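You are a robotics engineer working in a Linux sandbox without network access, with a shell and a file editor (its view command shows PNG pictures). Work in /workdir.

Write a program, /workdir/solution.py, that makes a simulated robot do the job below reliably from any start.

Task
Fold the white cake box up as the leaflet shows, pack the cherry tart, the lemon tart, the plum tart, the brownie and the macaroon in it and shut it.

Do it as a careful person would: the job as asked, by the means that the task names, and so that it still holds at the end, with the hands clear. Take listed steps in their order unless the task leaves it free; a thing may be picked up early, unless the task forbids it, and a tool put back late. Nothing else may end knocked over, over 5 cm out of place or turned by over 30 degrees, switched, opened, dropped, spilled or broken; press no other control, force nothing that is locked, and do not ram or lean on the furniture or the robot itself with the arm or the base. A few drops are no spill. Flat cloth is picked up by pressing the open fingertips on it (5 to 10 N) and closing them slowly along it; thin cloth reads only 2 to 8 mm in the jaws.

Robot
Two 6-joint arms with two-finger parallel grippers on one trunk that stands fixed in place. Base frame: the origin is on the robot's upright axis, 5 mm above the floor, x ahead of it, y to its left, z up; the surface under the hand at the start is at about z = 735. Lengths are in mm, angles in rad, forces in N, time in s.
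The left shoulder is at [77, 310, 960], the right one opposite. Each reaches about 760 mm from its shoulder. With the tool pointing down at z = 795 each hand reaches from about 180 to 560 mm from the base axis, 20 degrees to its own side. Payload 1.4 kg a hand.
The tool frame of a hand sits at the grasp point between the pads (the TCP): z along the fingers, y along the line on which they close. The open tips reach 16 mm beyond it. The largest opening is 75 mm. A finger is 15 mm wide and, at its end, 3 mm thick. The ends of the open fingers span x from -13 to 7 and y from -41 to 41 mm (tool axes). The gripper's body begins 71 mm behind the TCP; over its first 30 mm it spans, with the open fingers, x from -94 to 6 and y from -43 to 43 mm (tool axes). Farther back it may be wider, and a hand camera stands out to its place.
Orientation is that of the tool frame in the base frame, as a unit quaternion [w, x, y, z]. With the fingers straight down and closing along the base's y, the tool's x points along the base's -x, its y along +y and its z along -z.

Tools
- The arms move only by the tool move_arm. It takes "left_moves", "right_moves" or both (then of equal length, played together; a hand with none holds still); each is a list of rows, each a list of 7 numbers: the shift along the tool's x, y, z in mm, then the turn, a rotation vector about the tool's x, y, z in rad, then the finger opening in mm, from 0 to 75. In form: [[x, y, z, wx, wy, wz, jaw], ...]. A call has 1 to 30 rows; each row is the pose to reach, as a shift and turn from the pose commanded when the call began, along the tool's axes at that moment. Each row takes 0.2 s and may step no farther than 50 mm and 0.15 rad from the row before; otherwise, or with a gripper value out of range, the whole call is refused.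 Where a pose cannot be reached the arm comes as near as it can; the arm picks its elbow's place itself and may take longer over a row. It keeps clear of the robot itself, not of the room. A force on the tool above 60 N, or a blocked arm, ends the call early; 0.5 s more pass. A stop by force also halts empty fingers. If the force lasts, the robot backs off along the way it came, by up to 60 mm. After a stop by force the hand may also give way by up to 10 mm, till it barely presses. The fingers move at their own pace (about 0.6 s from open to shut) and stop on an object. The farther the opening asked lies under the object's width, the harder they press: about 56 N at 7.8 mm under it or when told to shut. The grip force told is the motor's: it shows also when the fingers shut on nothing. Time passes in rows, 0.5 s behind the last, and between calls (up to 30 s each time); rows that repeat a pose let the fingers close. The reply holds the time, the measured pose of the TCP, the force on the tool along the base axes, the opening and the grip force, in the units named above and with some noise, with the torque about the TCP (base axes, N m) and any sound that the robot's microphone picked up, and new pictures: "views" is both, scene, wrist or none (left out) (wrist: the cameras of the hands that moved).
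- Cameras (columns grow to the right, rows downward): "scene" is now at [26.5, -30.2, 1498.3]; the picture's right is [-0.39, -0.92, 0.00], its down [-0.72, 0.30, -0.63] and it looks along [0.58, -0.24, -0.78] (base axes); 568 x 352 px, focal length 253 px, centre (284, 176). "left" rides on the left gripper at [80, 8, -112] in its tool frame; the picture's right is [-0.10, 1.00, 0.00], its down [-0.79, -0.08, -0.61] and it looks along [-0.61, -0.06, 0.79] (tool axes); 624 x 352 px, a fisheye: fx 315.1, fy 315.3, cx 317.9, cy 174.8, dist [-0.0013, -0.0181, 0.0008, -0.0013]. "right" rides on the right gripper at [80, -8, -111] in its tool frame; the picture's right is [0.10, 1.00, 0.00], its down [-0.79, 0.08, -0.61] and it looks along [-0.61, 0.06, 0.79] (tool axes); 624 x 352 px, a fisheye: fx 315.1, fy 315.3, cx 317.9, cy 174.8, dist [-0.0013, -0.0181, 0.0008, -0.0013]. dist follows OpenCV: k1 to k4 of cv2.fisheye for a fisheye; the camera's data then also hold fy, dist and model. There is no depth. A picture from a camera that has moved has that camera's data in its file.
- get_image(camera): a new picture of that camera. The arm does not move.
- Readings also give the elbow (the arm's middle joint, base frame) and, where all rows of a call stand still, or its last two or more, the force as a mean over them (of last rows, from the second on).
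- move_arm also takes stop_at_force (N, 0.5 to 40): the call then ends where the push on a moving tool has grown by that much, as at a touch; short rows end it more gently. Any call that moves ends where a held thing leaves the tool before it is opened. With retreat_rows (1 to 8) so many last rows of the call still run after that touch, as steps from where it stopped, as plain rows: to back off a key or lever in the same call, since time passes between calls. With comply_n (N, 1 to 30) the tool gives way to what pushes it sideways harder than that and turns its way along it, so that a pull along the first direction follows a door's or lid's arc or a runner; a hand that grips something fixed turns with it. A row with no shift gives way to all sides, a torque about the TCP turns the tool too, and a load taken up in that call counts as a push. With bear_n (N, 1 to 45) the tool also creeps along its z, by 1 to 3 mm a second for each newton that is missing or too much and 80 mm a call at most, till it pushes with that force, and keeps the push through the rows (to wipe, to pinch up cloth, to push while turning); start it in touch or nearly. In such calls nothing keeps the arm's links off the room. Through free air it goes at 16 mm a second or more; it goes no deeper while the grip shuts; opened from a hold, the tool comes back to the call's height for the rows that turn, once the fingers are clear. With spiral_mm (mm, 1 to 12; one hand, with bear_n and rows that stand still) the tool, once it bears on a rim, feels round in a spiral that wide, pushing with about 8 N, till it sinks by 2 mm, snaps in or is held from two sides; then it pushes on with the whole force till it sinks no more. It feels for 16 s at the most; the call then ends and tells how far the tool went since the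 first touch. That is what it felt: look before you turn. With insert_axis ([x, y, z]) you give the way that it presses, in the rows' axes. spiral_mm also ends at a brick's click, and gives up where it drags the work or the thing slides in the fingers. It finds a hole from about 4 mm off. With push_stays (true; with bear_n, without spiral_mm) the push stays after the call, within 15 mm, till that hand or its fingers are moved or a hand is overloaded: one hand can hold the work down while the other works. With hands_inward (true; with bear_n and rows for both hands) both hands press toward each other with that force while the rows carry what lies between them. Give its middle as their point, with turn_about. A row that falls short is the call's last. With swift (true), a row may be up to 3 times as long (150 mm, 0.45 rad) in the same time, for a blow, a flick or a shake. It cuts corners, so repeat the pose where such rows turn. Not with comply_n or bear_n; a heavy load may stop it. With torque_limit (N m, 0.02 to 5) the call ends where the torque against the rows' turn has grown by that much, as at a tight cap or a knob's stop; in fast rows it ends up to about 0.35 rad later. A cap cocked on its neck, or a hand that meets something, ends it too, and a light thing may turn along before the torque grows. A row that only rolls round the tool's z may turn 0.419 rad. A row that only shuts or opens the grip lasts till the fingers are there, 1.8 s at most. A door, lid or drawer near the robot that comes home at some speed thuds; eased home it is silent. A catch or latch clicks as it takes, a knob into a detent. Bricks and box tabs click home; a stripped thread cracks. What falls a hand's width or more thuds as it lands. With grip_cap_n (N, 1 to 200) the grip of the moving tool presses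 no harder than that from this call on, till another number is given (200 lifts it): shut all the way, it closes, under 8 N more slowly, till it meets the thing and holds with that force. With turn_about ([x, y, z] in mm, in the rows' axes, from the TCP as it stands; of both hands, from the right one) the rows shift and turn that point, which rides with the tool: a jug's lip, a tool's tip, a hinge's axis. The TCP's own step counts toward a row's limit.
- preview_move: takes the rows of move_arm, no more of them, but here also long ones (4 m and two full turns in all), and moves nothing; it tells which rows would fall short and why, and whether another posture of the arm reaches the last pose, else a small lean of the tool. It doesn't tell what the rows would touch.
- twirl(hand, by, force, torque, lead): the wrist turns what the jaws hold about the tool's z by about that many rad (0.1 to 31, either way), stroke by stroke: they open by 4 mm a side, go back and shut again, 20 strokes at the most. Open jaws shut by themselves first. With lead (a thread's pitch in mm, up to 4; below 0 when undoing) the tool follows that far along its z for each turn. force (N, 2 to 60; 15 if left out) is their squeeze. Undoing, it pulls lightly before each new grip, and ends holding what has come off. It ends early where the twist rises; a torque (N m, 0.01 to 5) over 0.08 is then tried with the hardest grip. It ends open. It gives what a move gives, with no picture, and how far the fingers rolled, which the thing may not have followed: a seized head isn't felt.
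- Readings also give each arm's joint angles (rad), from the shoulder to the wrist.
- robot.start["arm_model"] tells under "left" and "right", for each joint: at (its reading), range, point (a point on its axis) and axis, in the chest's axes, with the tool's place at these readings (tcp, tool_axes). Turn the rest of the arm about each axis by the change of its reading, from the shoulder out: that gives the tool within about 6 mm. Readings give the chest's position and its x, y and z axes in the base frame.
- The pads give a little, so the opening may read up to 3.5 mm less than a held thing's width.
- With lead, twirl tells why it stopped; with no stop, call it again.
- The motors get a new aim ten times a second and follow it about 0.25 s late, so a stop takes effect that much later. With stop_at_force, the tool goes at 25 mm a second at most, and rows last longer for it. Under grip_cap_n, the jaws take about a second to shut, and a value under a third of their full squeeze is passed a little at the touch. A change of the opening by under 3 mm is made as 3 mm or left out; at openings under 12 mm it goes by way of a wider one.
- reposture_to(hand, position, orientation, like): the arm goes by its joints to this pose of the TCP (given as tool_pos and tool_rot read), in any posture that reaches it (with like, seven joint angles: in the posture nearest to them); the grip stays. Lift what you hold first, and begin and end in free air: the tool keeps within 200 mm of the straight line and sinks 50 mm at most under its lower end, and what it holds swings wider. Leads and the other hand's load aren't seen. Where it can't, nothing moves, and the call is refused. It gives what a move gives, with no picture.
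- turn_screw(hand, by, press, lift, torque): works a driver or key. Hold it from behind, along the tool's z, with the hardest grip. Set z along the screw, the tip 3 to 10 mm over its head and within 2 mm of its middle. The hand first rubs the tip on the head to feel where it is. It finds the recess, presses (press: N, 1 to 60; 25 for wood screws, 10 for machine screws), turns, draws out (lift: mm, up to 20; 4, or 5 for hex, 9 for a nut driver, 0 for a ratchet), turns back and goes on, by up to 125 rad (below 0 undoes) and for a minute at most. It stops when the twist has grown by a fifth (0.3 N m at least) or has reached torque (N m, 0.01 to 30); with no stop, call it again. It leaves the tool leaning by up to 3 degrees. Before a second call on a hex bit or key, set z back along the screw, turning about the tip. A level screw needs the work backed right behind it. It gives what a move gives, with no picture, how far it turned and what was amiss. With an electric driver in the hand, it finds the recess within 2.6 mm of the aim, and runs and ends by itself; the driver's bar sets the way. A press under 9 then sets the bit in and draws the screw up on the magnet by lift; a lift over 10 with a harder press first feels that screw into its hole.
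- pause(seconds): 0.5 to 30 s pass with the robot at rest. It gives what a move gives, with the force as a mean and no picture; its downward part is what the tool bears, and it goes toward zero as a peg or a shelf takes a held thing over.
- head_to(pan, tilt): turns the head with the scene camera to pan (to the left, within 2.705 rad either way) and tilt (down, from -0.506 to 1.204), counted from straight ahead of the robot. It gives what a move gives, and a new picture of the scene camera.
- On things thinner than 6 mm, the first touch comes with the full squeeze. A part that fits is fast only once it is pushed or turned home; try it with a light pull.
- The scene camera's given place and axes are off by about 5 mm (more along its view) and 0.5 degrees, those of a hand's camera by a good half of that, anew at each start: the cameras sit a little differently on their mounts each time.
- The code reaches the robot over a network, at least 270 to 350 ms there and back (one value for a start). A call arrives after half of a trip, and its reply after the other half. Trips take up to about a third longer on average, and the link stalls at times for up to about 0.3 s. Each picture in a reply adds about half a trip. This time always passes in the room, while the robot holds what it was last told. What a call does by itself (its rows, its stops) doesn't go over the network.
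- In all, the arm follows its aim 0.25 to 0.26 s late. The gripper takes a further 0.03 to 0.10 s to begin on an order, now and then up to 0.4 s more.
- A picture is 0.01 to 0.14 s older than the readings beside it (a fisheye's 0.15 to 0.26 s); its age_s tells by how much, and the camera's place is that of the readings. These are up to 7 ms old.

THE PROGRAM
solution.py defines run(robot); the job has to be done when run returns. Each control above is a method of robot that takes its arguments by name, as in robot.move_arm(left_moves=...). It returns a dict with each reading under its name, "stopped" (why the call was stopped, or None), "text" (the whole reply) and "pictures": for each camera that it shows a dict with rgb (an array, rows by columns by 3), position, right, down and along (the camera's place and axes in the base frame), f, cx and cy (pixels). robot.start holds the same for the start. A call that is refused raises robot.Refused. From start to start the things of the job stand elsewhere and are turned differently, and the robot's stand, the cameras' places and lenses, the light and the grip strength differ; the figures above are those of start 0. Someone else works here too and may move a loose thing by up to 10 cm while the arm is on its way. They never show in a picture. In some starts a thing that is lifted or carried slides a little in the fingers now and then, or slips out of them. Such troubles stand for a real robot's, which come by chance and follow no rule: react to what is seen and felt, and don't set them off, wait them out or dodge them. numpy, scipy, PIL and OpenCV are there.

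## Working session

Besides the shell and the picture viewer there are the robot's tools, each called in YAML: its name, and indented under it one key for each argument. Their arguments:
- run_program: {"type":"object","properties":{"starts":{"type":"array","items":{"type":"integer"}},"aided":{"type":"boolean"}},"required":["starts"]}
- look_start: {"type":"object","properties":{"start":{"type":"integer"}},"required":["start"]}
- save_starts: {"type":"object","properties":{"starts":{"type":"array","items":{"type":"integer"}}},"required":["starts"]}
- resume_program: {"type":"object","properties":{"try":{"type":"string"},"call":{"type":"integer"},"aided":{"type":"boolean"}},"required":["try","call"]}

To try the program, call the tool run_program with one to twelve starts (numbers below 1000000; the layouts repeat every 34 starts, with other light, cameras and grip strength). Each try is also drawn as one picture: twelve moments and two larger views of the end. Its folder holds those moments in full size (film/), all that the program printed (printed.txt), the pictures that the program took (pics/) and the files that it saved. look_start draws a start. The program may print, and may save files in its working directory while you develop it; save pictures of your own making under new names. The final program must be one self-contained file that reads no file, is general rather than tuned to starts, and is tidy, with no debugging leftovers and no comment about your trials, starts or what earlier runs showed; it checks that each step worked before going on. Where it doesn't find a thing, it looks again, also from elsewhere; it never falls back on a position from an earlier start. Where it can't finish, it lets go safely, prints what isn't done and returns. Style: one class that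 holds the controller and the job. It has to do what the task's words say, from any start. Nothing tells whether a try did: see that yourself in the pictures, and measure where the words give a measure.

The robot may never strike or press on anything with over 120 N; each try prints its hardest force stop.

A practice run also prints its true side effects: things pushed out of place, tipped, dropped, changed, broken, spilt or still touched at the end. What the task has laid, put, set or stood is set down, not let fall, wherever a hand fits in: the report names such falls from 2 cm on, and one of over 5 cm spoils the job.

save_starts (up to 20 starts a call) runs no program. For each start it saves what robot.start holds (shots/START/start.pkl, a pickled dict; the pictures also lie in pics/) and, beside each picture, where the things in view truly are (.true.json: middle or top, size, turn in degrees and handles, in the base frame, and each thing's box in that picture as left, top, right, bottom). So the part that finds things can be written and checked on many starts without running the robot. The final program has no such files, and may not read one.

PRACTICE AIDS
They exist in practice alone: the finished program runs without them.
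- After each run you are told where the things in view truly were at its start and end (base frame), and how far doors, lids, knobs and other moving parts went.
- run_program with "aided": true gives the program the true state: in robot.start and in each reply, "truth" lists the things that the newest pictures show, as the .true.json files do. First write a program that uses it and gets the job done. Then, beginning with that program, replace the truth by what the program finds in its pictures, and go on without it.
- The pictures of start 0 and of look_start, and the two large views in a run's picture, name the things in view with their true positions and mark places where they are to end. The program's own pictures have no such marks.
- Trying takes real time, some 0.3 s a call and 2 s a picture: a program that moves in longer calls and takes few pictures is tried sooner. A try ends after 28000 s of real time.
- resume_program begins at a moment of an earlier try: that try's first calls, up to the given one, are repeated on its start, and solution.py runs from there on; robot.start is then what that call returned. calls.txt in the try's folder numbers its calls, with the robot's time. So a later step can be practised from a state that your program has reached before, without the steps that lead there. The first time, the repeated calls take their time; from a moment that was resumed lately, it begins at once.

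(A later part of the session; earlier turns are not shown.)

```bash
cd /workdir; cat dev/p1_arm.py
```

```text
class CakeBoxPacker:
    def __init__(self, robot):
        self.robot = robot
        self.reading = dict(robot.start)
        self.chest = np.array([0, 0, robot.start['chest position'][2]])
        self.mount = {hand: np.zeros(3) for hand in HANDS}
        self.x = np.zeros(35 + len(NAMES))
        offsets = [.015, .025, .025, .035, .035, .05]
        self.P = np.diag(np.r_[[300, 300, 12, .001, .001, 2], offsets, SLACK_SD, offsets, SLACK_SD,
                               [5, 5, 7, .009, .009, .009], [.01] * (len(NAMES) - 1)] ** 2)
        self.x[[*PLACE, 2]] = *WORKPLACE, 740.
        self.aim, self.goal = {}, {}
        for hand in HANDS:
            self.aim[hand], self.goal[hand] = self.joints(hand), Way(self.tool(hand), 75.)
        self.rims = self.rim_points()
        self.skin = self.skin_points()
        self.hulls = [ConvexHull(part).equations for part in [FINGER] + BODY]
        self.scenery = {}
        self.table = self.free = np.full(GRID.shape[:2], 100, np.float32)
        self.calibrated, self.adrift = set(), set()
        self.board = np.zeros(GRID.shape[:2], bool)
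        self.white, self.loose, self.packed = {}, {}, {}
        self.clicks = self.failures = 0

    # ------------------------------------------------------------------ kinematics

    def forward(self, hand, q):
        """The tool's pose at these joint angles, the Jacobian, and a point on each joint's axis."""
        R, t = np.eye(3), self.chest
        points, axes = np.empty((6, 3)), np.empty((6, 3))
        for i in range(6):
            points[i], axes[i] = R @ AXIS_POINTS[i] + t, R @ AXES[i]
            R = R @ rotation(AXES[i] * q[i])
            t = points[i] - R @ AXIS_POINTS[i]
        mirror = MIRROR[hand]
        tool = mirror @ pose(R, t) @ TOOL @ mirror
        points, axes = apply(mirror, points), apply(mirror, axes) * mirror[1, 1]
        return tool, np.vstack([np.cross(axes, tool[:3, 3] - points).T, axes.T]), points

    def solve(self, hand, target, leeway=0.):
        """The joint readings that truly put the tool at the target; None if there are none."""
        M = MIRROR[hand] @ nudged(target, -self.x[SLACK[hand]]) @ MIRROR[hand] @ inverse(TOOL)
        wrist = apply(M, AXIS_POINTS[5]) - self.chest - AXIS_POINTS[0]
        swing = np.arctan2(wrist[1], wrist[0])
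        R = rotation(-swing * UP) @ M[:3, :3]
        pitch, bend, roll = np.arctan2(R[0, 1], R[2, 1]), np.arccos(np.clip(R[1, 1], -1, 1)), np.arctan2(R[1, 0], -R[1, 2])
        pitch = (pitch + np.pi / 2) % (2 * np.pi) - np.pi / 2
        out, up = np.hypot(*wrist[:2]) - 20 - 74 * np.sin(pitch), wrist[2] - 74 * np.cos(pitch)
        upper, fore, kink = 264., np.hypot(60, 245), np.arctan2(60, 245)
        cosine = (out ** 2 + up ** 2 - upper ** 2 - fore ** 2) / (2 * upper * fore)
        if abs(cosine) > 1:
            return None
        elbow = np.arccos(cosine)
        shoulder = np.arctan2(out, up) - np.arctan2(fore * np.sin(elbow), upper + fore * cosine)
        q = np.array([swing, shoulder, elbow + kink, pitch - shoulder - elbow - kink, bend, roll]) - self.x[OFFSETS[hand]]
        return q if np.all((q > SPAN[0] - leeway) & (q < SPAN[1] + leeway)) else None

    def joints(self, hand):
        return np.delete(self.reading[hand + '_joint angles'], 2)

    def read_tool(self, hand):
        return pose(self.forward(hand, self.joints(hand))[0][:3, :3], self.reading[hand + '_tool_pos'])

    def tool(self, hand, x=None):
        """Where the tool truly is, as far as the filter knows."""
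        x = self.x if x is None else x
        q = self.joints(hand)
        bent = gap(self.forward(hand, q)[0], self.forward(hand, q + x[OFFSETS[hand]])[0])
        return nudged(nudged(self.read_tool(hand), bent), x[SLACK[hand]])

    # ------------------------------------------------------------------ motion

    def call(self, name, **arguments):
        before = {hand: self.read_tool(hand) for hand in HANDS}
        reply = getattr(self.robot, name)(**arguments)
        self.reading.update(reply)
        self.clicks += sum(line.count('click') for line in reply['text'].splitlines() if line.startswith('heard'))
        for hand in HANDS:
            moved = gap(before[hand], self.read_tool(hand))
            keep = np.exp(-np.linalg.norm(moved[:3]) / 200 - np.linalg.norm(moved[3:]))
            part = SLACK[hand]
            self.x[part] *= keep
            self.P[part] *= keep
            self.P[:, part] *= keep
            self.P[part, part] += np.diag((1 - keep ** 2) * SLACK_SD ** 2)
        return reply

    def rows(self, hand, ways, speed):
        """Waypoints cut into steps of one row each."""
        rows, here = [], self.goal[hand]
        for way in ways:
            way = way._replace(jaw=here.jaw if way.jaw is None else way.jaw)
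            twist, stride = gap(here.pose, way.pose), .2 * (way.speed or speed)
            count = int(np.ceil(max(np.linalg.norm(twist[:3]) / min(stride, 40), np.abs(way.push - here.push)[:3].max() / 8,
                                    np.linalg.norm(twist[3:]) / min(.12, stride / 120), 1)))
            rows += [Way(nudged(here.pose, twist * share), way.jaw, here.push + (way.push - here.push) * share)
                     for share in np.arange(1, count + 1) / count]
            here = way
        return rows

    def give(self, hand, q, push):
        """How far the soft joints give under a push."""
        return push @ self.forward(hand, q)[1] / STIFFNESS if push.any() else np.zeros(6)

    def sprung(self, hand, q, push):
        """The command under which the joints rest at q and exert the push, or as much of it as they may."""
        give = self.give(hand, q, push)
        return q + give * MOST_GIVE / max(MOST_GIVE, *np.abs(give))

    def aims(self, hand, rows):
        """The joint angles to command for the rows, each joint led by its friction."""
        aims, at, lead = [], self.joints(hand), 0.
        for row in rows:
            q = self.solve(hand, row.pose, leeway=.1)
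            if q is None:
                raise Trouble(f'the {hand} arm cannot reach a pose')
            want = np.clip((q - at) / .003, -1, 1)
            lead = np.where(np.abs(want) > .1, want, .6 * lead)
            at = np.clip(at, q + (lead - 1) * JOINT_LAG, q + (lead + 1) * JOINT_LAG)
            aims.append(self.sprung(hand, q, row.push) + lead * JOINT_LAG)
        return np.clip(aims, SPAN[0] + .004, SPAN[1] - .004)

    def move(self, speed=200., hold=0, views=None, grip=None, slips=4, **ways):
        """Takes one or both hands through their waypoints, and holds the last for some rows.

        The robot stops when the card slides out of a grip; the move is then taken up again, so many times at most.
        """
        rows = {hand: self.rows(hand, way, speed) for hand, way in ways.items()}
        count = max(map(len, rows.values())) + hold
        rows = {hand: own + own[-1:] * (count - len(own)) for hand, own in rows.items()}
        aims = {hand: np.vstack([self.aim[hand], self.aims(hand, own)]) for hand, own in rows.items()}
        poses = {hand: [self.forward(hand, q)[0] for q in own] for hand, own in aims.items()}
        places = [0.]
        for k in range(count):
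            size = np.max([np.linalg.norm(gap(own[k], own[k + 1]).reshape(2, 3), axis=1) / [48, .144] for own in poses.values()])
            places += list(np.linspace(k, k + 1, int(size) + 2)[1:])
        for first in range(1, len(places), 30):
            part = places[first:first + 30]
            arguments = {'views': views} if views and part[-1] == count else {}
            if grip:
                arguments['grip_cap_n'] = grip
            sent = {hand: np.transpose([np.interp(part, range(count + 1), own) for own in aims[hand].T]) for hand in rows}
            for hand in rows:
                back = inverse(self.forward(hand, self.aim[hand])[0])
                moves = [back @ self.forward(hand, q)[0] for q in sent[hand]]
                arguments[hand + '_moves'] = [[*map(float, M[:3, 3]), *map(float, rotvec(M[:3, :3])),
                                               float(rows[hand][int(np.ceil(place)) - 1].jaw)] for M, place in zip(moves, part)]
            reply = self.call('move_arm', **arguments)
            for hand in rows:
                self.aim[hand], self.goal[hand] = sent[hand][-1], rows[hand][int(np.ceil(part[-1])) - 1]
            if reply['stopped'] or 'out of reach' in reply['text']:
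                rest = {hand: [way] for hand, way in self.goal.items() if way.push.any()}
                for hand in HANDS if reply['stopped'] else rows:
                    self.aim[hand], self.goal[hand] = self.joints(hand), Way(self.tool(hand), self.goal[hand].jaw)
                    self.adrift.add(hand)
                slip = re.search(r'row (\d+).*left the tool', reply['stopped'] or '')
                if not (slip and slips):
                    raise Trouble(f"a move ended early ({reply['stopped'] or 'out of reach'})")
                done = min(int(part[int(slip[1]) - 1]), count - 1)
                return self.move(speed, 0, views, grip, slips - 1, **rest | {hand: own[done:] for hand, own in rows.items()})
        return reply

    # ------------------------------------------------------------------ keeping clear

    @staticmethod
    def skin_points():
        """Points all over the flat blank, for each panel."""
        skin = {}
        for name, (_, _, _, outline) in PANELS.items():
            low, high = np.min(outline, 0) + .5, np.max(outline, 0) - .5
            grid = np.stack(np.meshgrid(*(np.linspace(a, b, int((b - a) / 11) + 2) for a, b in zip(low, high))), -1)
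            grid = grid.reshape(-1, 2)[inside(outline, grid.reshape(-1, 2))]
            skin[name] = np.c_[grid, np.full(len(grid), CARD / 2)]
        return skin

    def box_points(self, x=None):
        box = self.box(x)
        return np.vstack([apply(box @ M, self.skin[name]) for name, M in self.panel_poses(x).items()])

    def arm_points(self, hand, way=None):
        """Points all over a hand and points along its arm's links: as they are now, or at a waypoint."""
        q = self.joints(hand) if way is None else self.solve(hand, way.pose, leeway=.1)
        tool, _, joints = self.forward(hand, q + self.x[OFFSETS[hand]])
        finger = FILLED[0] + [0, (way or self.goal[hand]).jaw / 2, 0]
        return (apply(tool, np.vstack([finger, finger * [1, -1, 1], *FILLED[1:]])),
                np.linspace(joints[1:4], joints[2:5], 6).reshape(-1, 3))

    def off_trunk(self, hand, way):
        """How far from the trunk the hand is commanded at a waypoint."""
        q = self.solve(hand, way.pose, leeway=.1)
        if q is None:
            return -1000.
        x, y, z = (apply(self.forward(hand, self.sprung(hand, q, way.push))[0], np.vstack(self.hand_parts(way.jaw))) - self.chest).T
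        return np.max([x - 178, np.minimum(z + 50, x - 110), np.abs(y) - 470], 0).min()

    def clearance(self, hand, way, points, other=None):
        """How far a hand and its arm stay from the points, the trunk and the other arm (at a waypoint, if given)."""
        to_trunk = self.off_trunk(hand, way)
        if to_trunk < -100:
            return to_trunk
        other_parts, other_links = self.arm_points(OTHER[hand], other)
        local = apply(inverse(way.pose), np.vstack([points, other_parts]))
        local = local[np.abs(local - [0, 0, -87]).max(1) < 170]
        finger = np.c_[local[:, 0], np.abs(local[:, 1]) - way.jaw / 2, local[:, 2]]
        room = [(own @ hull[:, :3].T + hull[:, 3]).max(1).min(initial=60)
                for own, hull in zip([finger] + [local] * len(BODY), self.hulls)]
        parts, links = self.arm_points(hand, way)
        high = points[points[:, 2] > links[:, 2].min() - 110]
        room += [cdist(links, high).min(initial=110) - 50, cdist(links, other_links).min() - 100,
                 cdist(links, other_parts).min() - 55, cdist(parts, other_links).min() - 55]
        return min(to_trunk, *room)

    def ease(self, hand, way):
        """How far a waypoint lies inside the arm's reach, roughly in mm."""
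        q = self.solve(hand, way.pose)
        if q is None:
            return -1000.
        both = np.array([q, self.sprung(hand, q, way.push)])
        to_stretch = 516 * (1 - np.cos((both[:, 2].min() - .24) / 2))
        to_stops = np.minimum(both - SPAN[0], SPAN[1] - both) - [.03, .03, .03, .03, .08, .03]
        return min(1.5 * (to_stretch - 2), 300 * to_stops.min(), 23 + 130 * (MOST_GIVE - np.abs(self.give(hand, q, way.push)).max()))

    def room(self, hand, ways, points, other=None):
        """The least ease and clearance along waypoints, and table under the fingertips where they press down.

        The other hand is taken to be parked, or at the waypoint given.
        """
        least = 1000.
        for way in ways:
            least = min(least, self.ease(hand, way))
            if way.push[2] < -10:
                tips = apply(way.pose, TIP + np.outer([-.5, .5], [0, way.jaw, 0]))
                least = min(least, sample(self.table, cells(tips)[None]).min())
            if least < 0:
                return least
        for way in ways:
            least = min(least, self.clearance(hand, way, points, other or PARKED[OTHER[hand]]))
            if least < 0:
                break
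        return least

    def roomiest(self, options, room):
        """The first option with ample room (a later one after failures), else the one with the most: its room and itself."""
        best, ample = (-1000., None), 0
        for option in options:
            own = room(option)
            if own > min(best[0], AMPLE):
                best = (own, option)
            ample += own > AMPLE
            if ample > self.failures:
                break
        return best

    def obstacles(self, box=True):
        points = np.vstack([np.zeros((0, 3)), *self.scenery.values(), *([self.box_points(), self.contents()] if box else [])])
        return points[points[:, 2] > self.x[2] + 6]

    def lifted(self, hand, M, height):
        """The pose raised, and drawn in towards the shoulder as far as its reach needs."""
        inward = unit((SHOULDER[hand] - M[:3, 3]) * [1, 1, 0])
        for shift in (0, 1, -1, 2, -2, 3, 4, 6):
            raised = pose(p=height * (UP + shift * inward / 8)) @ M
            if not height or self.ease(hand, Way(raised)) > 0:
                return raised
        return None

    def route(self, hand, target, jaw):
        """Waypoints up, across and down to the target that keep as clear of everything as can be."""
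        here, points, routes = self.goal[hand], self.obstacles(), []
        for level in self.x[2] + np.array([45, 90, 140, 200, 260, 320]):
            ends = [self.lifted(hand, M, max(0., level - M[2, 3])) for M in (here.pose, target)]
            a, b = (None if M is None else self.solve(hand, M, leeway=.1) for M in ends)
            if a is None or b is None:
                continue
            across = [Way(nudged(self.forward(hand, q + self.x[OFFSETS[hand]])[0], self.x[SLACK[hand]]), jaw)
                      for q in np.linspace(a, b, int(np.abs(b - a).max() / .08) + 2)]
            lowest = min(apply(way.pose, np.vstack(self.hand_parts(jaw)))[:, 2].min() for way in across) - self.x[2]
            room = min(lowest, *(self.clearance(hand, way, points) for way in across))
            routes.append((room, [Way(ends[0], here.jaw), *across[1:], Way(target, jaw, speed=120)]))
            if room > 18:
                break
        room, ways = max(routes, key=lambda route: route[0], default=(-1, None))
        if room < 0:
            raise Trouble(f'there is no clear way for the {hand} hand')
        return ways

    def travel(self, hand, target, jaw=None, **options):
        jaw = self.goal[hand].jaw if jaw is None else jaw
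        return self.move(**{hand: self.route(hand, target, jaw)}, **options)

    def park(self, *hands):
        """Takes hands out of the way. After a stop, which shifts an arm's command, that is set anew."""
        for hand in hands:
            if np.abs(gap(self.goal[hand].pose, PARKED[hand].pose)).max() > .01:
                self.travel(hand, PARKED[hand].pose, 75., grip=200)
            if hand in self.adrift:
                tool = self.forward(hand, self.aim[hand])[0]
                self.call('reposture_to', hand=hand, position=tool[:3, 3].tolist(), like=np.insert(self.aim[hand], 2, 0).tolist(),
                          orientation=np.roll(Rotation.from_matrix(tool[:3, :3]).as_quat(), 1).tolist())
                self.adrift.remove(hand)

    @staticmethod
    def downward(hand, point, roll=0., lean=0.):
        """Axes of a hand over a point: its camera turned by roll from the shoulder's side, its fingers leaning away."""
        out = unit((point - SHOULDER[hand]) * [1, 1, 0])
        across = np.cross(UP, out)
        return about(across, -lean) @ about(UP, roll) @ np.array([-out, across, -UP]).T

    def vantage(self, hand, point, distance, rolls=(0, 40, -40, 80, -80)):
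        """A clear pose from which the hand's camera sees the point, just above the fingertips."""
        points = self.obstacles()
        for lean in (0, 15, -15, 30, 45, 58):
            for roll in rolls:
                R = self.downward(hand, point, roll, lean)
                M = pose(R, point - R @ ([80, 0, -112] + distance * unit([-.52, 0, 1])))
                if self.room(hand, [Way(M, 75.)], points) > 12:
                    return M
        raise Trouble(f'the {hand} camera cannot be brought to look at a place')
```

```bash
cd /workdir; cat dev/p6_pack.py dev/p8_job.py
```

```text
    # ------------------------------------------------------------------ finding the pastries

    def learn_white(self, view):
        """Notes the colour in which a camera shows the empty floor of the box."""
        floor = apply(self.box(), self.skin['floor'])[None, :, :2]
        rgb, shown = self.from_above(view, floor, self.x[2] + CARD)
        if shown.mean() > .3:
            self.white.setdefault(view[0], np.median(rgb[shown], 0))

    def looks(self, view, kind):
        """For each pixel its colour, and how much that is like a pastry's: from -1 to 1, and 0 where it is hidden."""
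        name, picture, _, mask = view
        red, green, blue = np.log((cv2.GaussianBlur(picture['rgb'].astype(np.float32), (0, 0), .7) + 8) / (self.white[name] + 8)).T
        colour = np.array([red - green, green - blue, (red + green + blue) / 3]).T
        odds = {each: (1 + (((colour - mean) / spread) ** 2).sum(2) / 12) ** -7.5 / np.prod(spread)
                for each, (mean, spread) in COLOURS.items()}
        likeness = ((2 * odds[kind] + sum(odds[each] for each in IN_GLARE.get(kind, ()))) / (sum(odds.values()) + .02) - 1) * (1 - mask)
        return np.dstack([colour, np.pad(likeness[1:-1, 1:-1], 1)]).astype(np.float32)

    def spot(self, view, kind, places):
        """How well a pastry shows at the best of the places (x, y, z, yaw), and that place made exact."""
        looks, camera = self.looks(view, kind), self.camera(*view[:2])

        def pixels(points):
            return project(view[1], apply(inverse(camera), points))

        def merits(spots, near):
            face = PASTRIES[kind].face @ about(UP, near[3]).T
            rim = face[ConvexHull(pixels(near[:3] + face), qhull_options='QJ').vertices]
            rim, middle = finer([*rim, rim[0]], 32 // len(rim) or 1)[1:], (rim.max(0) + rim.min(0)) / 2
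            rings = np.array([sample(looks, pixels(spots[:, None] + middle + scale * (rim - middle)))
                              for scale in (.35, .7, .86, .95, 1.05, 1.14, 1.3, 1.6)])
            patch = (rings[:4, ..., 3] - rings[4:, ..., 3]).mean((0, 2)) / 2
            edge = np.linalg.norm((rings[3] - rings[4]) * [2, 2, 1, 0], axis=2)
            return patch * (.6 + .8 * (edge / (edge + .5)).mean(1))

        likeness = sample(cv2.blur(looks[..., 3], (5, 5)), pixels(places[None, :, :3] + PASTRIES[kind].face.mean(0)))[0]
        places = places[np.argsort(-likeness)[:1500]]
        best = places[merits(places[:, :3], np.median(places[:30], 0)).argmax()]
        axes = np.array([[1, 0, 0], [0, 1, 0], 3 * unit(best[:3] + 15 * UP - camera[:3, 3]) * (view[0] != 'scene')])
        level, shifts = best[2], np.array(list(product((0, -1, 1, -2, 2), repeat=3))) @ axes
        for size in (3, 1.5, 1.5, .7):
            spots, trials = best[:3] + size * shifts, []
            for turn in range(-4, 5) if kind == 'brownie' else [0]:
                near = best + [0, 0, 0, 3.5 * size * turn]
                merit = merits(spots, near) - ((spots[:, 2] - level) / 30) ** 2
                trials.append((merit.max(), np.r_[spots[merit.argmax()], near[3]]))
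            merit, best = max(trials, key=lambda trial: trial[0])
        return merit, best

    def contents(self):
        """Points all over the pastries that are in the box."""
        return apply(self.box(), np.vstack([np.zeros((0, 3)), *self.packed.values()]))

    @staticmethod
    def pastry_points(kind, place):
        return apply(pose(about(UP, place[3]), place[:3]), filled(PASTRIES[kind].body))

    def in_box(self, places):
        return np.all(np.abs((places[..., :2] - self.x[:2]) @ self.box()[:2, :2]) < PANELS['floor'][3][1], -1)

    def note_pastry(self, kind, place):
        self.loose.pop(kind, None)
        if self.in_box(place):
            self.packed[kind] = apply(inverse(self.box()), self.pastry_points(kind, place))
        else:
            self.loose[kind] = place

    def find_pastries(self, view):
        """Looks all over the table for the pastries that are not yet known to be in the box."""
        level = self.x[2] + np.where(self.in_box(GRID), CARD, BOARD * self.board)
        places, self.loose = np.dstack([GRID, level, 0 * level])[::2, ::2][self.table[::2, ::2] > 0], {}
        for kind in PASTRIES:
            if kind not in self.packed:
                taken = np.vstack([self.contents(), *(self.pastry_points(*item) for item in self.loose.items())])
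                merit, place = self.spot(view, kind, places[cdist(places[:, :2], taken[::3, :2]).min(1, initial=99) > 12])
                if merit > .17:
                    self.note_pastry(kind, place)

    def find_near(self, hand, reply, kind, place):
        """Finds a pastry exactly in a hand's picture, close to where it should be."""
        places = np.array([[dx, dy, 0, 0] for dx, dy in product(range(-36, 37, 4), repeat=2)]) + place
        merit, found = self.spot(self.views({hand: reply['pictures'][hand]})[0], kind, places)
        if merit < .3 or np.linalg.norm(found[:2] - place[:2]) > 25:
            raise Trouble(f'the {kind} is not where it was')
        self.note_pastry(kind, found)

    # ------------------------------------------------------------------ packing

    @staticmethod
    def gripping(grasp, height=0., jaw=0.):
        R = about(UP, grasp.heading) @ about([0, 1, 0], -grasp.pitch) @ np.diag([-1., 1, -1])
        point = np.add(grasp[:3], [*polar(-grasp.short, grasp.heading), 11 + grasp.pitch / 12 + height])
        return Way(pose(R, point) @ pose(p=5 * UP - TIP), float(jaw))

    def carrying(self, start, end):
        """Waypoints that take a held pastry up from one grasp and across to above another."""
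        return [self.gripping(Grasp(*grasp)._replace(z=self.x[2] + CARRY)) for grasp in np.linspace(start, end, 7)]

    @staticmethod
    def grasps(hand, place, pitch, short, step):
        """Grasps at a place (x, y, z, yaw), a step apart in heading; those that point away from the shoulder first."""
        out = place[:3] - SHOULDER[hand]
        natural = np.degrees(np.arctan2(out[1], out[0]))
        turns = np.arange(-180, 180, step) + (place[3] - natural) % step
        return [Grasp(*place[:3], natural + turn, pitch, short) for turn in sorted(turns, key=abs) if abs(turn) < 110]

    def grasp_room(self, hand, grasp, jaw, points):
        """The room for a hand at a pastry, where little has to do."""
        ways = [self.gripping(grasp, height, jaw) for height in (0, 25, 55)]
        return 3.5 * min(self.room(hand, ways, points), apply(ways[0].pose, np.vstack(BODY))[:, 2].min() - self.x[2])

    def berth(self, hand):
        """The next free place in the box: the corners, from the one farthest from the hand's shoulder, then the middle."""
        berths = apply(self.box(), np.insert(np.array(BERTHS, float), 2, CARD, 1))
        berths[:4] = berths[np.argsort(-np.linalg.norm(berths[:4] - SHOULDER[hand], axis=1))]
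        return berths[cdist(berths[:, :2], self.contents()[:, :2]).min(1, initial=27).argmax()]

    def pack_stances(self, kind):
        """The hand, its grasp of a pastry where that lies, and its grasp where it sets it down in the box."""
        if kind not in self.loose:
            return AMPLE, None
        place, chosen = self.loose[kind], {}
        board = np.insert(GRID[self.board & (np.linalg.norm(GRID - place[:2], axis=2) > 60)][::5], 2, self.x[2] + BOARD, 1)
        points = np.vstack([self.scenery['standing'], self.box_points(), self.contents(), board,
                            *(self.pastry_points(*item) for item in self.loose.items() if item[0] != kind)])
        points = points[points[:, 2] > self.x[2] + 6]

        def room(option):
            hand, (pitch, short) = option
            least, start = self.roomiest(self.grasps(hand, place, pitch, short, 90 if kind == 'brownie' else 15),
                                         lambda grasp: self.grasp_room(hand, grasp, PASTRIES[kind].width + 24, points))
            if least < 0:
                return least

            def end_room(end):
                own = self.grasp_room(hand, end, PASTRIES[kind].width + 12, points)
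                return own if own < 0 else min(own, 3.5 * self.room(hand, self.carrying(start, end), points))

            own, end = self.roomiest(self.grasps(hand, np.r_[self.berth(hand), 0], min(pitch, 48), short, 15), end_room)
            chosen[option] = (hand, start, end)
            return min(least, own)

        hands = sorted(HANDS, key=lambda hand: np.linalg.norm(place[:3] - SHOULDER[hand]))
        least, option = self.roomiest(product(hands, [(pitch, 0) for pitch in (25, 35, 15, 44, 5, 52, 59)] + [(59, 6), (59, 11)]), room)
        return least, chosen.get(option)

    def take(self, kind):
        """Looks at a pastry from ever closer and grips it. Returns the hand and the grasps, as pack_stances does."""
        for height in (50, 30, 30, 30, 30):
            room, choice = self.pack_stances(kind)
            if room < 0 or choice is None:
                raise Trouble(f'no hand gets at the {kind}')
            hand, start, _ = choice
            at = partial(self.gripping, start, jaw=PASTRIES[kind].width + 24)
            off = np.linalg.norm(gap(self.goal[hand].pose, at(30).pose) * [1, 1, 1, 40, 40, 40])
            if off < 12:
                self.move(**{hand: [at(30), at(0), at(0), at(0, jaw=0)]}, speed=80, hold=8, grip=2.5)
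                if not -11 < self.reading[hand + '_gripper_width'] - PASTRIES[kind].width < 8:
                    raise Trouble(f'the jaws did not close on the {kind}')
                return choice
            self.calibrate(hand)
            self.park(OTHER[hand])
            ways = [at(height)] if off < 45 else self.route(hand, at(height).pose, at(height).jaw)
            self.find_near(hand, self.move(**{hand: ways}, hold=2, views='wrist'), kind, self.loose[kind])
        raise Trouble(f'the {kind} keeps moving')

    def set_down(self, hand, kind, grasp):
        at = partial(self.gripping, grasp)
        self.move(**{hand: [self.carrying(grasp, grasp)[0], at(10), at(-2)._replace(speed=25)]}, speed=80, hold=1)
        jaw = PASTRIES[kind].width + 12
        return self.move(**{hand: [at(0, jaw)] * 6 + [at(40, jaw), at(52, 70)]}, speed=80, hold=2, views='wrist')

    def pack(self, kind, _):
        """Takes a pastry from wherever it lies now and sets it down in the box."""
        self.park(*HANDS)
        reply = self.call('get_image', camera='scene')
        self.see(reply)
        self.find_pastries(self.views(reply['pictures'])[0])
        if kind in self.loose:
            hand, start, end = self.take(kind)
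            berth = apply(inverse(self.box()), end[:3])
            reply = self.move(**{hand: self.carrying(start, end)}, speed=110, hold=2, views='both')
            if self.reading[hand + '_gripper_width'] < 18:
                raise Trouble(f'the {kind} slipped out of the jaws')
            try:
                self.see(reply)
                if np.linalg.norm(apply(self.box(), berth) - end[:3]) > 25:
                    raise Trouble('the box has moved')
            except Trouble:
                self.move(**{hand: self.carrying(end, start)}, speed=110)
                self.set_down(hand, kind, start)
                raise
            end = Grasp(*apply(self.box(), berth), *end[3:])
            self.find_near(hand, self.set_down(hand, kind, end), kind, np.array(end[:4]))
        if kind not in self.packed:
            raise Trouble(f'the {kind} is not to be seen')

    # ------------------------------------------------------------------ the job

    def steps(self):
        def flap(what, name):
            return Step(what, [name], partial(self.flap_stance, name), partial(self.fold_flap, name))

        def ear(what, name):
            return Step(f'fold the {what} ear in', [PANELS[name][0], name], partial(self.ear_stances, name), partial(self.fold_ear, name))

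        def side(what, pick):
            return Step(what, ['sideR', 'sideL'], partial(self.side_stance, pick), lambda choice: self.fold_flap(*choice))

        return [side('fold one side up', max), side('fold the other side up', min),
                ear('right back', 'bearR'), ear('left back', 'bearL'), ear('right front', 'fearR'), ear('left front', 'fearL'),
                flap('crease the top of the front wall', 'top'), flap('fold the front wall up', 'front'),
                Step('roll the inner wall over and lock its tabs', ['front', 'inner'], self.roll_stances, self.double_wall),
                flap('fold the right wing in', 'wingR'), flap('fold the left wing in', 'wingL'), flap('fold the flap in', 'flap'),
                Step('fold the back wall up', ['back'], self.raise_stances, self.raise_back),
                Step('bring the box to where it can be shut', [], self.shut_stances, lambda _: None),
                *(Step(f'pack the {kind}', [], partial(self.pack_stances, kind), partial(self.pack, kind)) for kind in PASTRIES),
                Step('shut the lid', ['back', 'lid', 'flap'], self.shut_stances, self.shut)]

    def let_go(self):
        """Takes both hands off the work and parks them."""
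        for hand in sorted(HANDS, key=lambda each: np.linalg.norm(self.goal[each].push[:3])):
            try:
                self.lift_off(hand)
            except (Trouble, self.robot.Refused) as trouble:
                print(f'The {hand} hand could not be parked: {trouble}.')

    def look_again(self, creases):
        """Finds how the box is after a failure, from one hand after the other."""
        for hand in sorted(self.calibrated or ['right'], reverse=self.failures % 2):
            with suppress(Trouble):
                return self.see(self.travel(hand, self.vantage(hand, self.x[:3], 290), 75., hold=2, views='both'), *creases)
            self.park(hand)
        raise Trouble('the box is not seen as it should be')

    def attempt(self, steps):
        """Does the first of the steps, with further tries if it fails. Tells whether it is done."""
        for self.failures in range(4):
            try:
                if self.failures:
                    self.look_again(steps[0].creases)
                steps[0].do(self.make_room(steps))
                return True
            except (Trouble, self.robot.Refused) as trouble:
                self.failed(steps[0], trouble)
        return False

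    def failed(self, step, trouble):
        print(f'A try to {step.what} failed: {trouble}.')
        self.let_go()

    def work(self):
        try:
            self.survey()
        except (Trouble, self.robot.Refused) as trouble:
            print(f'Nothing is done: {trouble}.')
        else:
            steps = self.steps()
            while steps and self.attempt(steps):
                steps.pop(0)
            print(f'Not done: {", ".join(step.what for step in steps)}.' if steps else 'The box is folded, packed and shut.')
        self.let_go()
```

```bash
cd /workdir; cat dev/dbg.py; cat dev/mk.sh dev/part.sh dev/sm.sh dev/nt.sh
```

```text
import pickle, time, sys, copy, traceback
np.set_printoptions(precision=1,suppress=True,linewidth=220)
TN={'right front ear':'fearR','left front ear':'fearL','right back ear':'bearR','left back ear':'bearL','right side':'sideR','left side':'sideL','front wall':'front','wall top':'top','inner wall':'inner','back wall':'back','lid':'lid','lid flap':'flap','right lid wing':'wingR','left lid wing':'wingL'}
def FAKE(s): return type(s.robot).__name__=='Fake'
def short(c):
    if isinstance(c,Stance): return f'{c.hand[0]}{c.flip:+d}/{c.along:.0f}/{c.pitch}'
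    if callable(c): return c.__name__[:5]
    if isinstance(c,(tuple,list)): return '('+' '.join(map(short,c))+')'
    return f'{c:.0f}' if isinstance(c,float) else str(c)
class Dev(CakeBoxPacker):
    def __init__(s,robot):
        s.log=[]; s.truth={}; s.tt={}; s.ncall=0; s.lines=[]; s.left=None
        super().__init__(robot)
        if 'STATE' in globals():
            import base64,zlib; st=pickle.loads(zlib.decompress(base64.b64decode(STATE))); s.__dict__.update(st); s.goal={h:Way(*g) for h,g in s.goal.items()}; s.reading.update(robot.start if not FAKE(s) else {})
        s.rims=s.rim_points(s.clicks>1); s.note(robot.start); s.log.append(('start',robot.start,None))
    def say(s,*a):
        s.lines.append(f'{s.ncall:3d} '+' '.join(map(str,a)))
    def state(s):
        d={k:copy.deepcopy(v) if k not in('table','free','scenery','board') else v for k,v in s.__dict__.items() if k not in('robot','log','rims','skin','hulls','goal','reading','lines')}
        d['goal']={h:tuple(g) for h,g in s.goal.items()}; d['reading']={k:v for k,v in s.reading.items() if k not in('pictures','truth','text')}; return d
    def note(s,r):
        for t in r.get('truth',[]):
            n=t['name'].replace('white cake box ',''); n=TN.get(n,n); s.truth[n]=t; s.tt[n]=s.ncall
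    def call(s,name,**a):
        pre=s.state(); r=super().call(name,**a); s.ncall+=1; s.note(r)
        stack=[f.name for f in traceback.extract_stack()[:-1] if f.name not in('move','call','travel','<lambda>')]
        s.log.append((name,r,dict(pre=pre,n=s.ncall,args=a,tag='/'.join(stack[-3:]))))
        for l in r['text'].split('\n'):
            if ('reach' in l or 'heard' in l) and not r['stopped']: s.say('!!',l[:150],stack[-1])
        if r['stopped']: s.say('!!',r['stopped'][:75],stack[-1])
        return r
    def errors(s):
        b=s.truth.get('white cake box'); out=''
        if s.tt.get('white cake box')==s.ncall:
            e=s.x[:3]+[0,0,1.5]-b['centre']; y=np.degrees(wrapped(s.x[5]-np.radians(b['yaw'])))
            if abs(e).max()>4.5 or abs(y)>1.5 or b['tilt']: out+=f" ERR box{e} {y:.1f} t{b['tilt']}"
        for n in NAMES[1:]:
            if s.tt.get(n)==s.ncall and abs(s.truth[n]['now']-s.angle(n))>(5 if n not in('top','inner') else 8): out+=f" ERR {n} {s.angle(n):.0f}/{s.truth[n]['now']:.0f}"
        return out
    def see(s,reply,*changed,**kw):
        if FAKE(s):
            if s.angle('inner')>70: s.clicks=2
            if changed==('back','lid'): s.loosen(back=(88,1),lid=(93,1))
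            if changed==('lid','flap') and s.angle('lid')>70: s.loosen(flap=(90,1))
            return np.ones((2,len(NAMES)))*30
        s.log[-1][2]['see']=(s.x.copy(),s.P.copy(),changed,dict(s.mount)); was=s.x[PLACE]
        t=super().see(reply,*changed,**kw); d=s.x[PLACE]-was; d[2]=np.degrees(d[2]); e=s.errors(); q=t[0].sum()/t[1].sum()
        if changed or e or q<.72 or abs(d).max()>5: s.say('  see',f'{q:.2f}',*(f'{n}={s.angle(n):.0f}' for n in changed),f'moved {d}' if abs(d).max()>3 else '',e)
        return t
    def bend(s,name,st,*a):
        r=super().bend(name,st,*a); s.say(f"  bend {name} plan {r[0]:.0f} jaw {s.goal[st.hand].jaw:.0f} w {s.reading[st.hand+'_gripper_width']:.0f} g {s.reading[st.hand+'_grasp_force']}"); return r
    def catch_edge(s,h,at,t,*a):
        if FAKE(s): s.move(**{h:[at(t,75)]}); return t
        t=super().catch_edge(h,at,t,*a); s.say(f"  catch t{t:.1f} P{-s.goal[h].push[2]:.0f} w{s.reading[h+'_gripper_width']:.0f} g{s.reading[h+'_grasp_force']:.0f}"); return t
    def find_fingertips(s,h,p):
        ok=super().find_fingertips(h,p); s.say('  tips',h,ok,s.mount[h]); return ok
    def make_room(s,steps):
        s.left=len(steps); t=time.process_time(); c=super().make_room(steps); s.say(steps[0].what.upper(),short(c),f'room {steps[0].plan()[0]:.0f} cpu {time.process_time()-t:.0f}'); return c
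    def slide(s,target):
        s.say('SLIDE',s.x[PLACE]*[1,1,57.3],'->',target*[1,1,57.3]); super().slide(target)
    def drag(s,step):
        a=s.x[PLACE]; super().drag(step); s.say('DRAG',a*[1,1,57.3],'->',s.x[PLACE]*[1,1,57.3])
    def slide_grip(s,path):
        g,p=super().slide_grip(path); len(path)>2 and s.say('  grip',short(g),len(p),'of',len(path)); return g,p
    def failed(s,step,t):
        s.say('FAIL',str(t)[:110],[f'{f.name}:{f.lineno}' for f in traceback.extract_tb(t.__traceback__)][1:]); s.let_go()
    def note_pastry(s,kind,place):
        super().note_pastry(kind,place); t=s.truth.get(kind)
        if t and s.tt[kind]==s.ncall and not FAKE(s) and s.ncall>8:
            e=place-[*t['centre'][:2],t['foot_top_z'][0],t['yaw']]; e[3]=(e[3]+45)%90-45 if kind=='brownie' else 0
            if abs(e[:3]).max()>18 or traceback.extract_stack()[-2].name=='find_near': s.say('  ',kind,'in' if kind in s.packed else 'at',place[:2].round(),'err',e.round(),'tilt',t['tilt'])
    def find_near(s,hand,reply,kind,place):
        if FAKE(s): return s.note_pastry(kind,place)
        super().find_near(hand,reply,kind,place)
    def find_pastries(s,view):
        if not(FAKE(s) and s.ncall>4): super().find_pastries(view)
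    def survey(s):
        if 'STATE' not in globals(): super().survey()
    def steps(s): return super().steps()[-(s.left or 99):]
    def overlay(s,name,pic,x=None,k=2):
        x=s.x if x is None else x; mask=s.hidden(name,pic)
        im=cv2.resize(pic['rgb'],None,fx=k,fy=k,interpolation=cv2.INTER_CUBIC)
        cs,_=cv2.findContours(cv2.resize(mask.astype(np.uint8),None,fx=k,fy=k),cv2.RETR_LIST,cv2.CHAIN_APPROX_NONE); cv2.drawContours(im,cs,-1,(0,0,255),1)
        idx,P,uv,n,w=s.view_of_rims(name,pic,mask,x)
        if len(idx):
            way,st=s.edges_near(s.whiteness(pic),mask,uv,n,3)
            for p,g in zip(uv,(st>.2)&(abs(way)<1.5)): cv2.circle(im,tuple(int(v) for v in (p+.5)*k),1,(0,255,0) if g else (255,0,0),-1)
        return im
    def save(s):
        open('notes.txt','w').write('\n'.join(s.lines)+'\n')
        if not FAKE(s): s.log.append(('end',{},dict(pre=s.state(),n=s.ncall+1))); pickle.dump(s.log,open('log.pkl','wb'))
def run(robot):
    s=getattr(robot,'Dev',Dev)(robot) if type(robot).__name__=='Fake' else Dev(robot)
    try: exp(s)
    except Exception as e: s.say('EXC',repr(e),[f'{f.name}:{f.lineno}' for f in traceback.extract_tb(e.__traceback__)][2:])
    s.say('END t',round(s.reading['t']),'cpu',round(time.process_time())); s.save(); return s
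WATCH=('front','top','inner','fearR','fearL','sideR','sideL')
def rep(s,h,cr,*names):
    if FAKE(s) or not s.truth: return
    F=inverse(s.crease(cr)); T=F@s.tool(h); r=s.reading; w=r[h+'_gripper_width']; j=w/2+1.2
    s.say(sorted(apply(T,TIP+[[0,j,0],[0,-j,0]])[:,1:].round().astype(int).tolist()),round(np.degrees(np.arctan2(T[1,2],-T[2,2]))),'F',(F[:3,:3]@r[h+'_ft_force']).round(),'w',w,'g',r[h+'_grasp_force'],[round(s.truth[k]['now']) if s.tt.get(k)==s.ncall else '-' for k in names],s.truth['white cake box']['centre'],s.truth['white cake box']['tilt'],tab(s) if 'inner' in names else '')
def tab(s):
    a=np.radians(np.cumsum([s.truth[k]['now'] for k in WATCH[:3]])); L=np.array([41.2,6.8,41.7]); return f'tab {-86.5-L@np.cos(a):.1f}/{1.5+L@np.sin(a):.1f}'
#!/bin/bash
# mk.sh [expfile] [run folder, call number to resume after]
cd /workdir; cat dev/p[0-9]*_*.py dev/dbg.py > dev/lib.py; cat dev/lib.py ${1:-dev/exp.py} > solution.py
if [ -n "$2" ]; then python3 - "$2" "$3" >> solution.py <<'P'
import sys,pickle,base64,zlib
L=pickle.load(open(sys.argv[1]+'/log.pkl','rb')); e=[e for _,_,e in L if e and e['n']==int(sys.argv[2])+1][0]
print('STATE=%r'%base64.b64encode(zlib.compress(pickle.dumps(e['pre']))))
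P
fi
python3 -c "import solution"
#!/bin/bash
# part.sh RUN_START CALL 'from step' 'to step'
cd /workdir; (cat dev/e_part.py; echo "FROM,TO='$3','$4'") > /tmp/e_part.py; dev/mk.sh /tmp/e_part.py runs/${1%_*}_start${1#*_} $2
#!/bin/bash
# sm.sh RUN : failures and stops of each start
for d in /workdir/runs/$1_start*; do echo "== ${d##*/}: slides $(grep -c 'SLIDE\|DRAG' $d/notes.txt)"; grep -E 'FAIL|EXC|END|!!' $d/notes.txt | grep -v 'held thing left' | sed 's/  */ /g' | cut -c1-${W:-170} | head -${N:-12}; cat $d/printed.txt | tail -1 | cut -c1-100; done
#!/bin/bash
# compact notes: nt.sh RUN_START [from] [to]
r=${1%_*}; n=${1#*_}
sed -E 's/ ?ERR top [0-9\/]+ ERR inner [0-9\/]+//; s/ ?ERR box\[[^]]*\] -?[0-9.]+ t0//; s/  +/ /g; s/\[ /[/g' /workdir/runs/${r}_start$n/notes.txt | grep -vE '^ ?[0-9]+ see 0\.(7[2-9]|[89][0-9]) *$' | awk -v a=${2:-0} -v b=${3:-9999} '$1>=a && $1<=b' | cut -c1-${W:-170}
```

```bash
cd /workdir; dev/nt.sh 090_19 112 150; echo; dev/nt.sh 090_31 160 180; echo; grep -n 'ROLL' runs/090_start29/notes.txt; cat dev/e_part.py
```

```text
113 see 0.65 
113 ROLL THE INNER WALL OVER AND LOCK ITS TABS (r+1/50/12 l+1/-45/24) room 13 cpu 26
115 bend front plan 84 jaw 51 w 52 g 1.9
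116 see 0.67 front=97 top=56 moved [-5. -5.3 -0. ] ERR front 97/80 ERR fearL 93/87
116 [[34, 97], [69, 45]] -56 F [-1. 1. 1.] w 60.0 g 0.1 [80, 62, 1, 92, 87, 75, 80] [464.0, -147.0, 745.0] 0 tab -55.1/71.1
117 [[-63, 40], [-19, -4]] -45 F [3. -1. 13.] w 59.8 g 0.1 [91, 80, 7, 116, 108, 86, 87] [452.0, -167.0, 745.0] 0 tab -37.5/45.3
118 [[-63, 40], [-19, -4]] -45 F [4. -1. 13.] w 59.5 g 0.1 [85, 87, 6, 109, 99, 87, 87] [455.0, -168.0, 745.0] 0 tab -41.7/44.9
119 !! stopped in row 15 (left hand): the force on the tool passed its limit at 60 roll_down
119 FAIL a move ended early (stopped in row 15 (left hand): the force on the tool passed its limit at 60 N (the reading ['double_wall:1355', 'roll_down:1310', 'move:465']
126 see 0.79 front=55 inner=45 moved [-10.9 -24.3 12. ] ERR top 56/66 ERR fearR 84/78 ERR fearL 94/82
126 ROLL THE INNER WALL OVER AND LOCK ITS TABS (r+1/-50/22 l+1/45/12) room 10 cpu 1
127 see 0.80 ERR top 57/66 ERR fearR 84/78
128 bend front plan 84 jaw 62 w 62 g 0.1
129 see 0.55 front=100 top=33 moved [-5.8 -11.9 -0.5] ERR front 100/82
129 [[40, 94], [75, 43]] -56 F [-2. 2. 2.] w 59.8 g 0.0 [82, 54, 34, 96, '-', 78, 80] [448.0, -183.0, 745.0] 0 tab -46.1/54.1
130 [[-49, 38], [-4, -4]] -43 F [1. 6. 20.] w 58.9 g 0.1 [82, 62, 41, 88, '-', 83, 83] [445.0, -187.0, 745.0] 0 tab -45.1/42.5
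131 [[-49, 38], [-4, -4]] -43 F [-1. 7. 20.] w 58.6 g 0.1 [83, 62, 41, 88, '-', 83, 83] [445.0, -187.0, 745.0] 0 tab -44.3/41.8
132 [[-25, -4], [-1, -12]] -19 F [2. 5. 30.] w 23.4 g 6.7 [88, 94, 65, 89, '-', 89, 89] [444.0, -187.0, 745.0] 0 tab -64.7/4.0
133 !! stopped in row 6 (left hand): the held thing left the tool; the commanded p roll_down
134 [[-30, 7], [-6, -1]] -19 F [-3. 3. 9.] w 22.9 g 5.4 [88, 93, 66, 89, '-', 89, 89] [446.0, -188.0, 746.0] 0 tab -64.8/4.0
137 [[-7, 12], [4, 11]] -1 F [-1. 1. -0.] w 9.0 g 41.3 [90, 72, 108, 90, '-', 88, 88] [448.0, -179.0, 750.0] 0 tab -80.2/3.1
138 [[-6, 8], [5, 8]] 2 F [-1. 3. 2.] w 9.4 g 6.2 [90, 76, 104, 90, '-', 88, 88] [448.0, -177.0, 746.0] 0 tab -80.2/2.6
139 [[-5, 5], [6, 5]] 2 F [3. -4. 15.] w 9.4 g 5.2 [90, 77, 103, 90, '-', 88, 88] [448.0, -177.0, 745.0] 0 tab -80.2/2.5
140 [[2, -6], [14, -5]] 3 F [-3. 5. 27.] w 9.6 g 5.8 [90, 79, 101, 90, '-', 88, 88] [448.0, -177.0, 745.0] 0 tab -80.1/2.3
141 see 0.47 front=78 inner=7 moved [29.6 -31.9 0.1] ERR box[20.9 -36.1 -53.2] -2.1 t2 ERR front 78/90 ERR inner 7/101
141 [[18, 61], [60, 63]] 2 F [0. 1. -1.] w 40.3 g 0.1 [90, 79, 101, 90, '-', 88, 88] [451.0, -188.0, 800.0] 2 tab -80.2/2.3
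141 FAIL the tabs did not click home ['double_wall:1358']
145 !! heard: click, click look_again
146 see 0.58 front=38 inner=30 moved [-34. 163.4 -46.9] ERR box[-0.1 -13.6 -6.1] -2.0 t4 ERR front 38/89 ERR inner 30/98
146 FAIL there is no clear way for the right hand ['make_room:2003', 'make_room:1566', 'drag:2007', 'drag:1526', 'hover:1043', 'travel:596', 'route:591']
148 see 0.60 front=8 inner=56 moved [-4.5 1.6 0.9] ERR box[-4.6 -12.1 -6.4] -1.2 t4 ERR front 8/89 ERR inner 56/98
148 SLIDE [433.4 -59.1 141.8] -> [460. -150. 177.]
148 grip (sideR r+1/0/0) 17 of 17
149 see 0.50 ERR box[-2.2 -10.4 -6.6] -1.2 t4 ERR front 9/89 ERR inner 55/98

160 see 0.78 front=38 
160 ROLL THE INNER WALL OVER AND LOCK ITS TABS (r+1/-50/12 l+1/45/0) room 11 cpu 1
161 see 0.81 moved [3.6 -2.9 0. ] 
163 bend front plan 84 jaw 55 w 55 g 0.0
164 see 0.67 front=78 top=65 
164 [[28, 93], [63, 42]] -56 F [-3. 1. 1.] w 60.0 g 0.1 [79, 63, 3, 90, 92, 77, 75] [422.0, -100.0, 733.0] 0 tab -54.4/69.9
165 [[-50, 39], [-5, -4]] -43 F [3. 5. 18.] w 59.9 g 0.1 [87, 87, 7, 106, 112, 88, 88] [420.0, -105.0, 733.0] 0 tab -40.1/42.4
166 [[-50, 39], [-5, -3]] -43 F [2. 5. 19.] w 59.9 g 0.0 [86, 88, 7, 103, 110, 88, 88] [420.0, -106.0, 733.0] 0 tab -41.3/42.4
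167 !! stopped in row 21 (left hand): the held thing left the tool; the commanded roll_down
168 [[-25, -7], [-1, -14]] -17 F [3. 0. 32.] w 22.2 g 0.0 [88, 80, 81, 89, 89, 88, 88] [419.0, -108.0, 733.0] 0 tab -66.6/5.0
169 [[-28, 4], [-4, -3]] -18 F [-0. 2. 13.] w 22.6 g 0.0 [88, 81, 79, 89, 89, 88, 88] [419.0, -108.0, 733.0] 0 tab -66.2/5.0
172 [[-10, 4], [1, 3]] -1 F [1. -1. 0.] w 8.4 g 55.8 [90, 72, 108, 90, 90, 88, 88] [418.0, -104.0, 734.0] 1 tab -80.3/3.1
173 [[-8, 2], [4, 3]] 2 F [5. -7. 4.] w 9.6 g 6.2 [90, 78, 103, 90, 90, 88, 88] [417.0, -101.0, 733.0] 0 tab -80.2/2.5
174 [[-7, -1], [6, 0]] 2 F [-5. 6. 15.] w 9.7 g 5.4 [90, 80, 101, 90, 90, 88, 88] [417.0, -101.0, 733.0] 0 tab -80.2/2.3
175 !! heard: click, click squeeze_home
175 [[-4, -9], [8, -8]] 3 F [-2. 2. 28.] w 9.7 g 5.4 [90, 80, 100, 90, 90, 88, 88] [417.0, -101.0, 733.0] 0 tab -80.2/2.2
176 see 0.87 front=90 inner=110 moved [-3.7 -4. -0.6] ERR inner 110/98
176 [[-15, 56], [28, 57]] 2 F [-5. 8. 0.] w 40.4 g 0.1 [89, 81, 98, 90, 90, 88, 88] [417.0, -105.0, 733.0] 0 tab -78.9/2.2
176 FOLD THE RIGHT WING IN r-1/-25/22 room 8 cpu 0

74:143 ROLL THE INNER WALL OVER AND LOCK ITS TABS (r+1/50/12 l+1/-45/24) room 14 cpu 25
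def exp(s):
    steps=CakeBoxPacker.steps(s); names=[t.what for t in steps]
    a=[i for i,n in enumerate(names) if FROM in n][0]; b=[i for i,n in enumerate(names) if TO in n][0]
    for i in range(a,b+1):
        try: steps[i].do(s.make_room(steps[i:]))
        except Trouble as t: s.failed(steps[i],t); break
```

```bash
cd /workdir; python3 - <<'P'
import re
s=open('dev/p4_fold.py').read()
s=s.replace("""        for press in (3, 12, 24):
            if self.clicks < 2:""","""        for press in (3, 9):
            if self.clicks < 2:""")
s=s.replace('''    def double_wall(self, pair):''','''    def press_home(self):
        """Both open fingertips press on the top of the double wall, over its tabs."""
        def room(hold):
            return self.room(hold.hand, [self.holding(hold, 42, 15), self.holding(hold, 75)], points)

        points = self.obstacles(box=False)
        least, hold = self.roomiest([Hold(hand, 0, -80, heading, pitch) for pitch in (0, 12, 24) for hand in HANDS for heading in (90, -90)], room)
        if least < 0:
            raise Trouble('no hand gets at the top of the front wall')
        at = partial(self.holding, hold)
        self.park(OTHER[hold.hand])
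        self.hover(hold.hand, lambda: at(75))
        self.move(**{hold.hand: [at(75), at(48), at(42)._replace(speed=30), at(42, 15)]}, speed=80, hold=3); rep(self,hold.hand,'front',*WATCH)
        self.move(**{hold.hand: [at(42), at(75)]}, speed=80); rep(self,hold.hand,'front',*WATCH)

    def double_wall(self, pair):''')
s=s.replace('''            self.squeeze_home(stance)
        if self.clicks < 2:''','''            self.squeeze_home(stance)
        if self.clicks < 2 and self.angle('front') > 80:
            self.press_home()
        if self.clicks < 2:''')
open('dev/p4_fold.py','w').write(s)
P
cat > dev/e_x.py <<'P'
def exp(s):
    st=s.upright(Stance('left',1,45,12))[1]; s.say(st)
    s.squeeze_home(st)
    if s.clicks<2: s.press_home()
    s.call('get_image',camera='left')
P
dev/mk.sh dev/e_x.py runs/090_start19 136; sed -n 132,142p runs/090_start19/calls.txt | cut -c1-100
```

```text
132 643.4 s move_arm
133 645.9 s move_arm
134 648.4 s move_arm
135 652.9 s move_arm
136 654.0 s reposture_to
137 657.9 s move_arm
138 662.2 s move_arm
139 665.3 s move_arm
140 668.9 s move_arm
141 673.2 s move_arm
142 679.5 s move_arm
```

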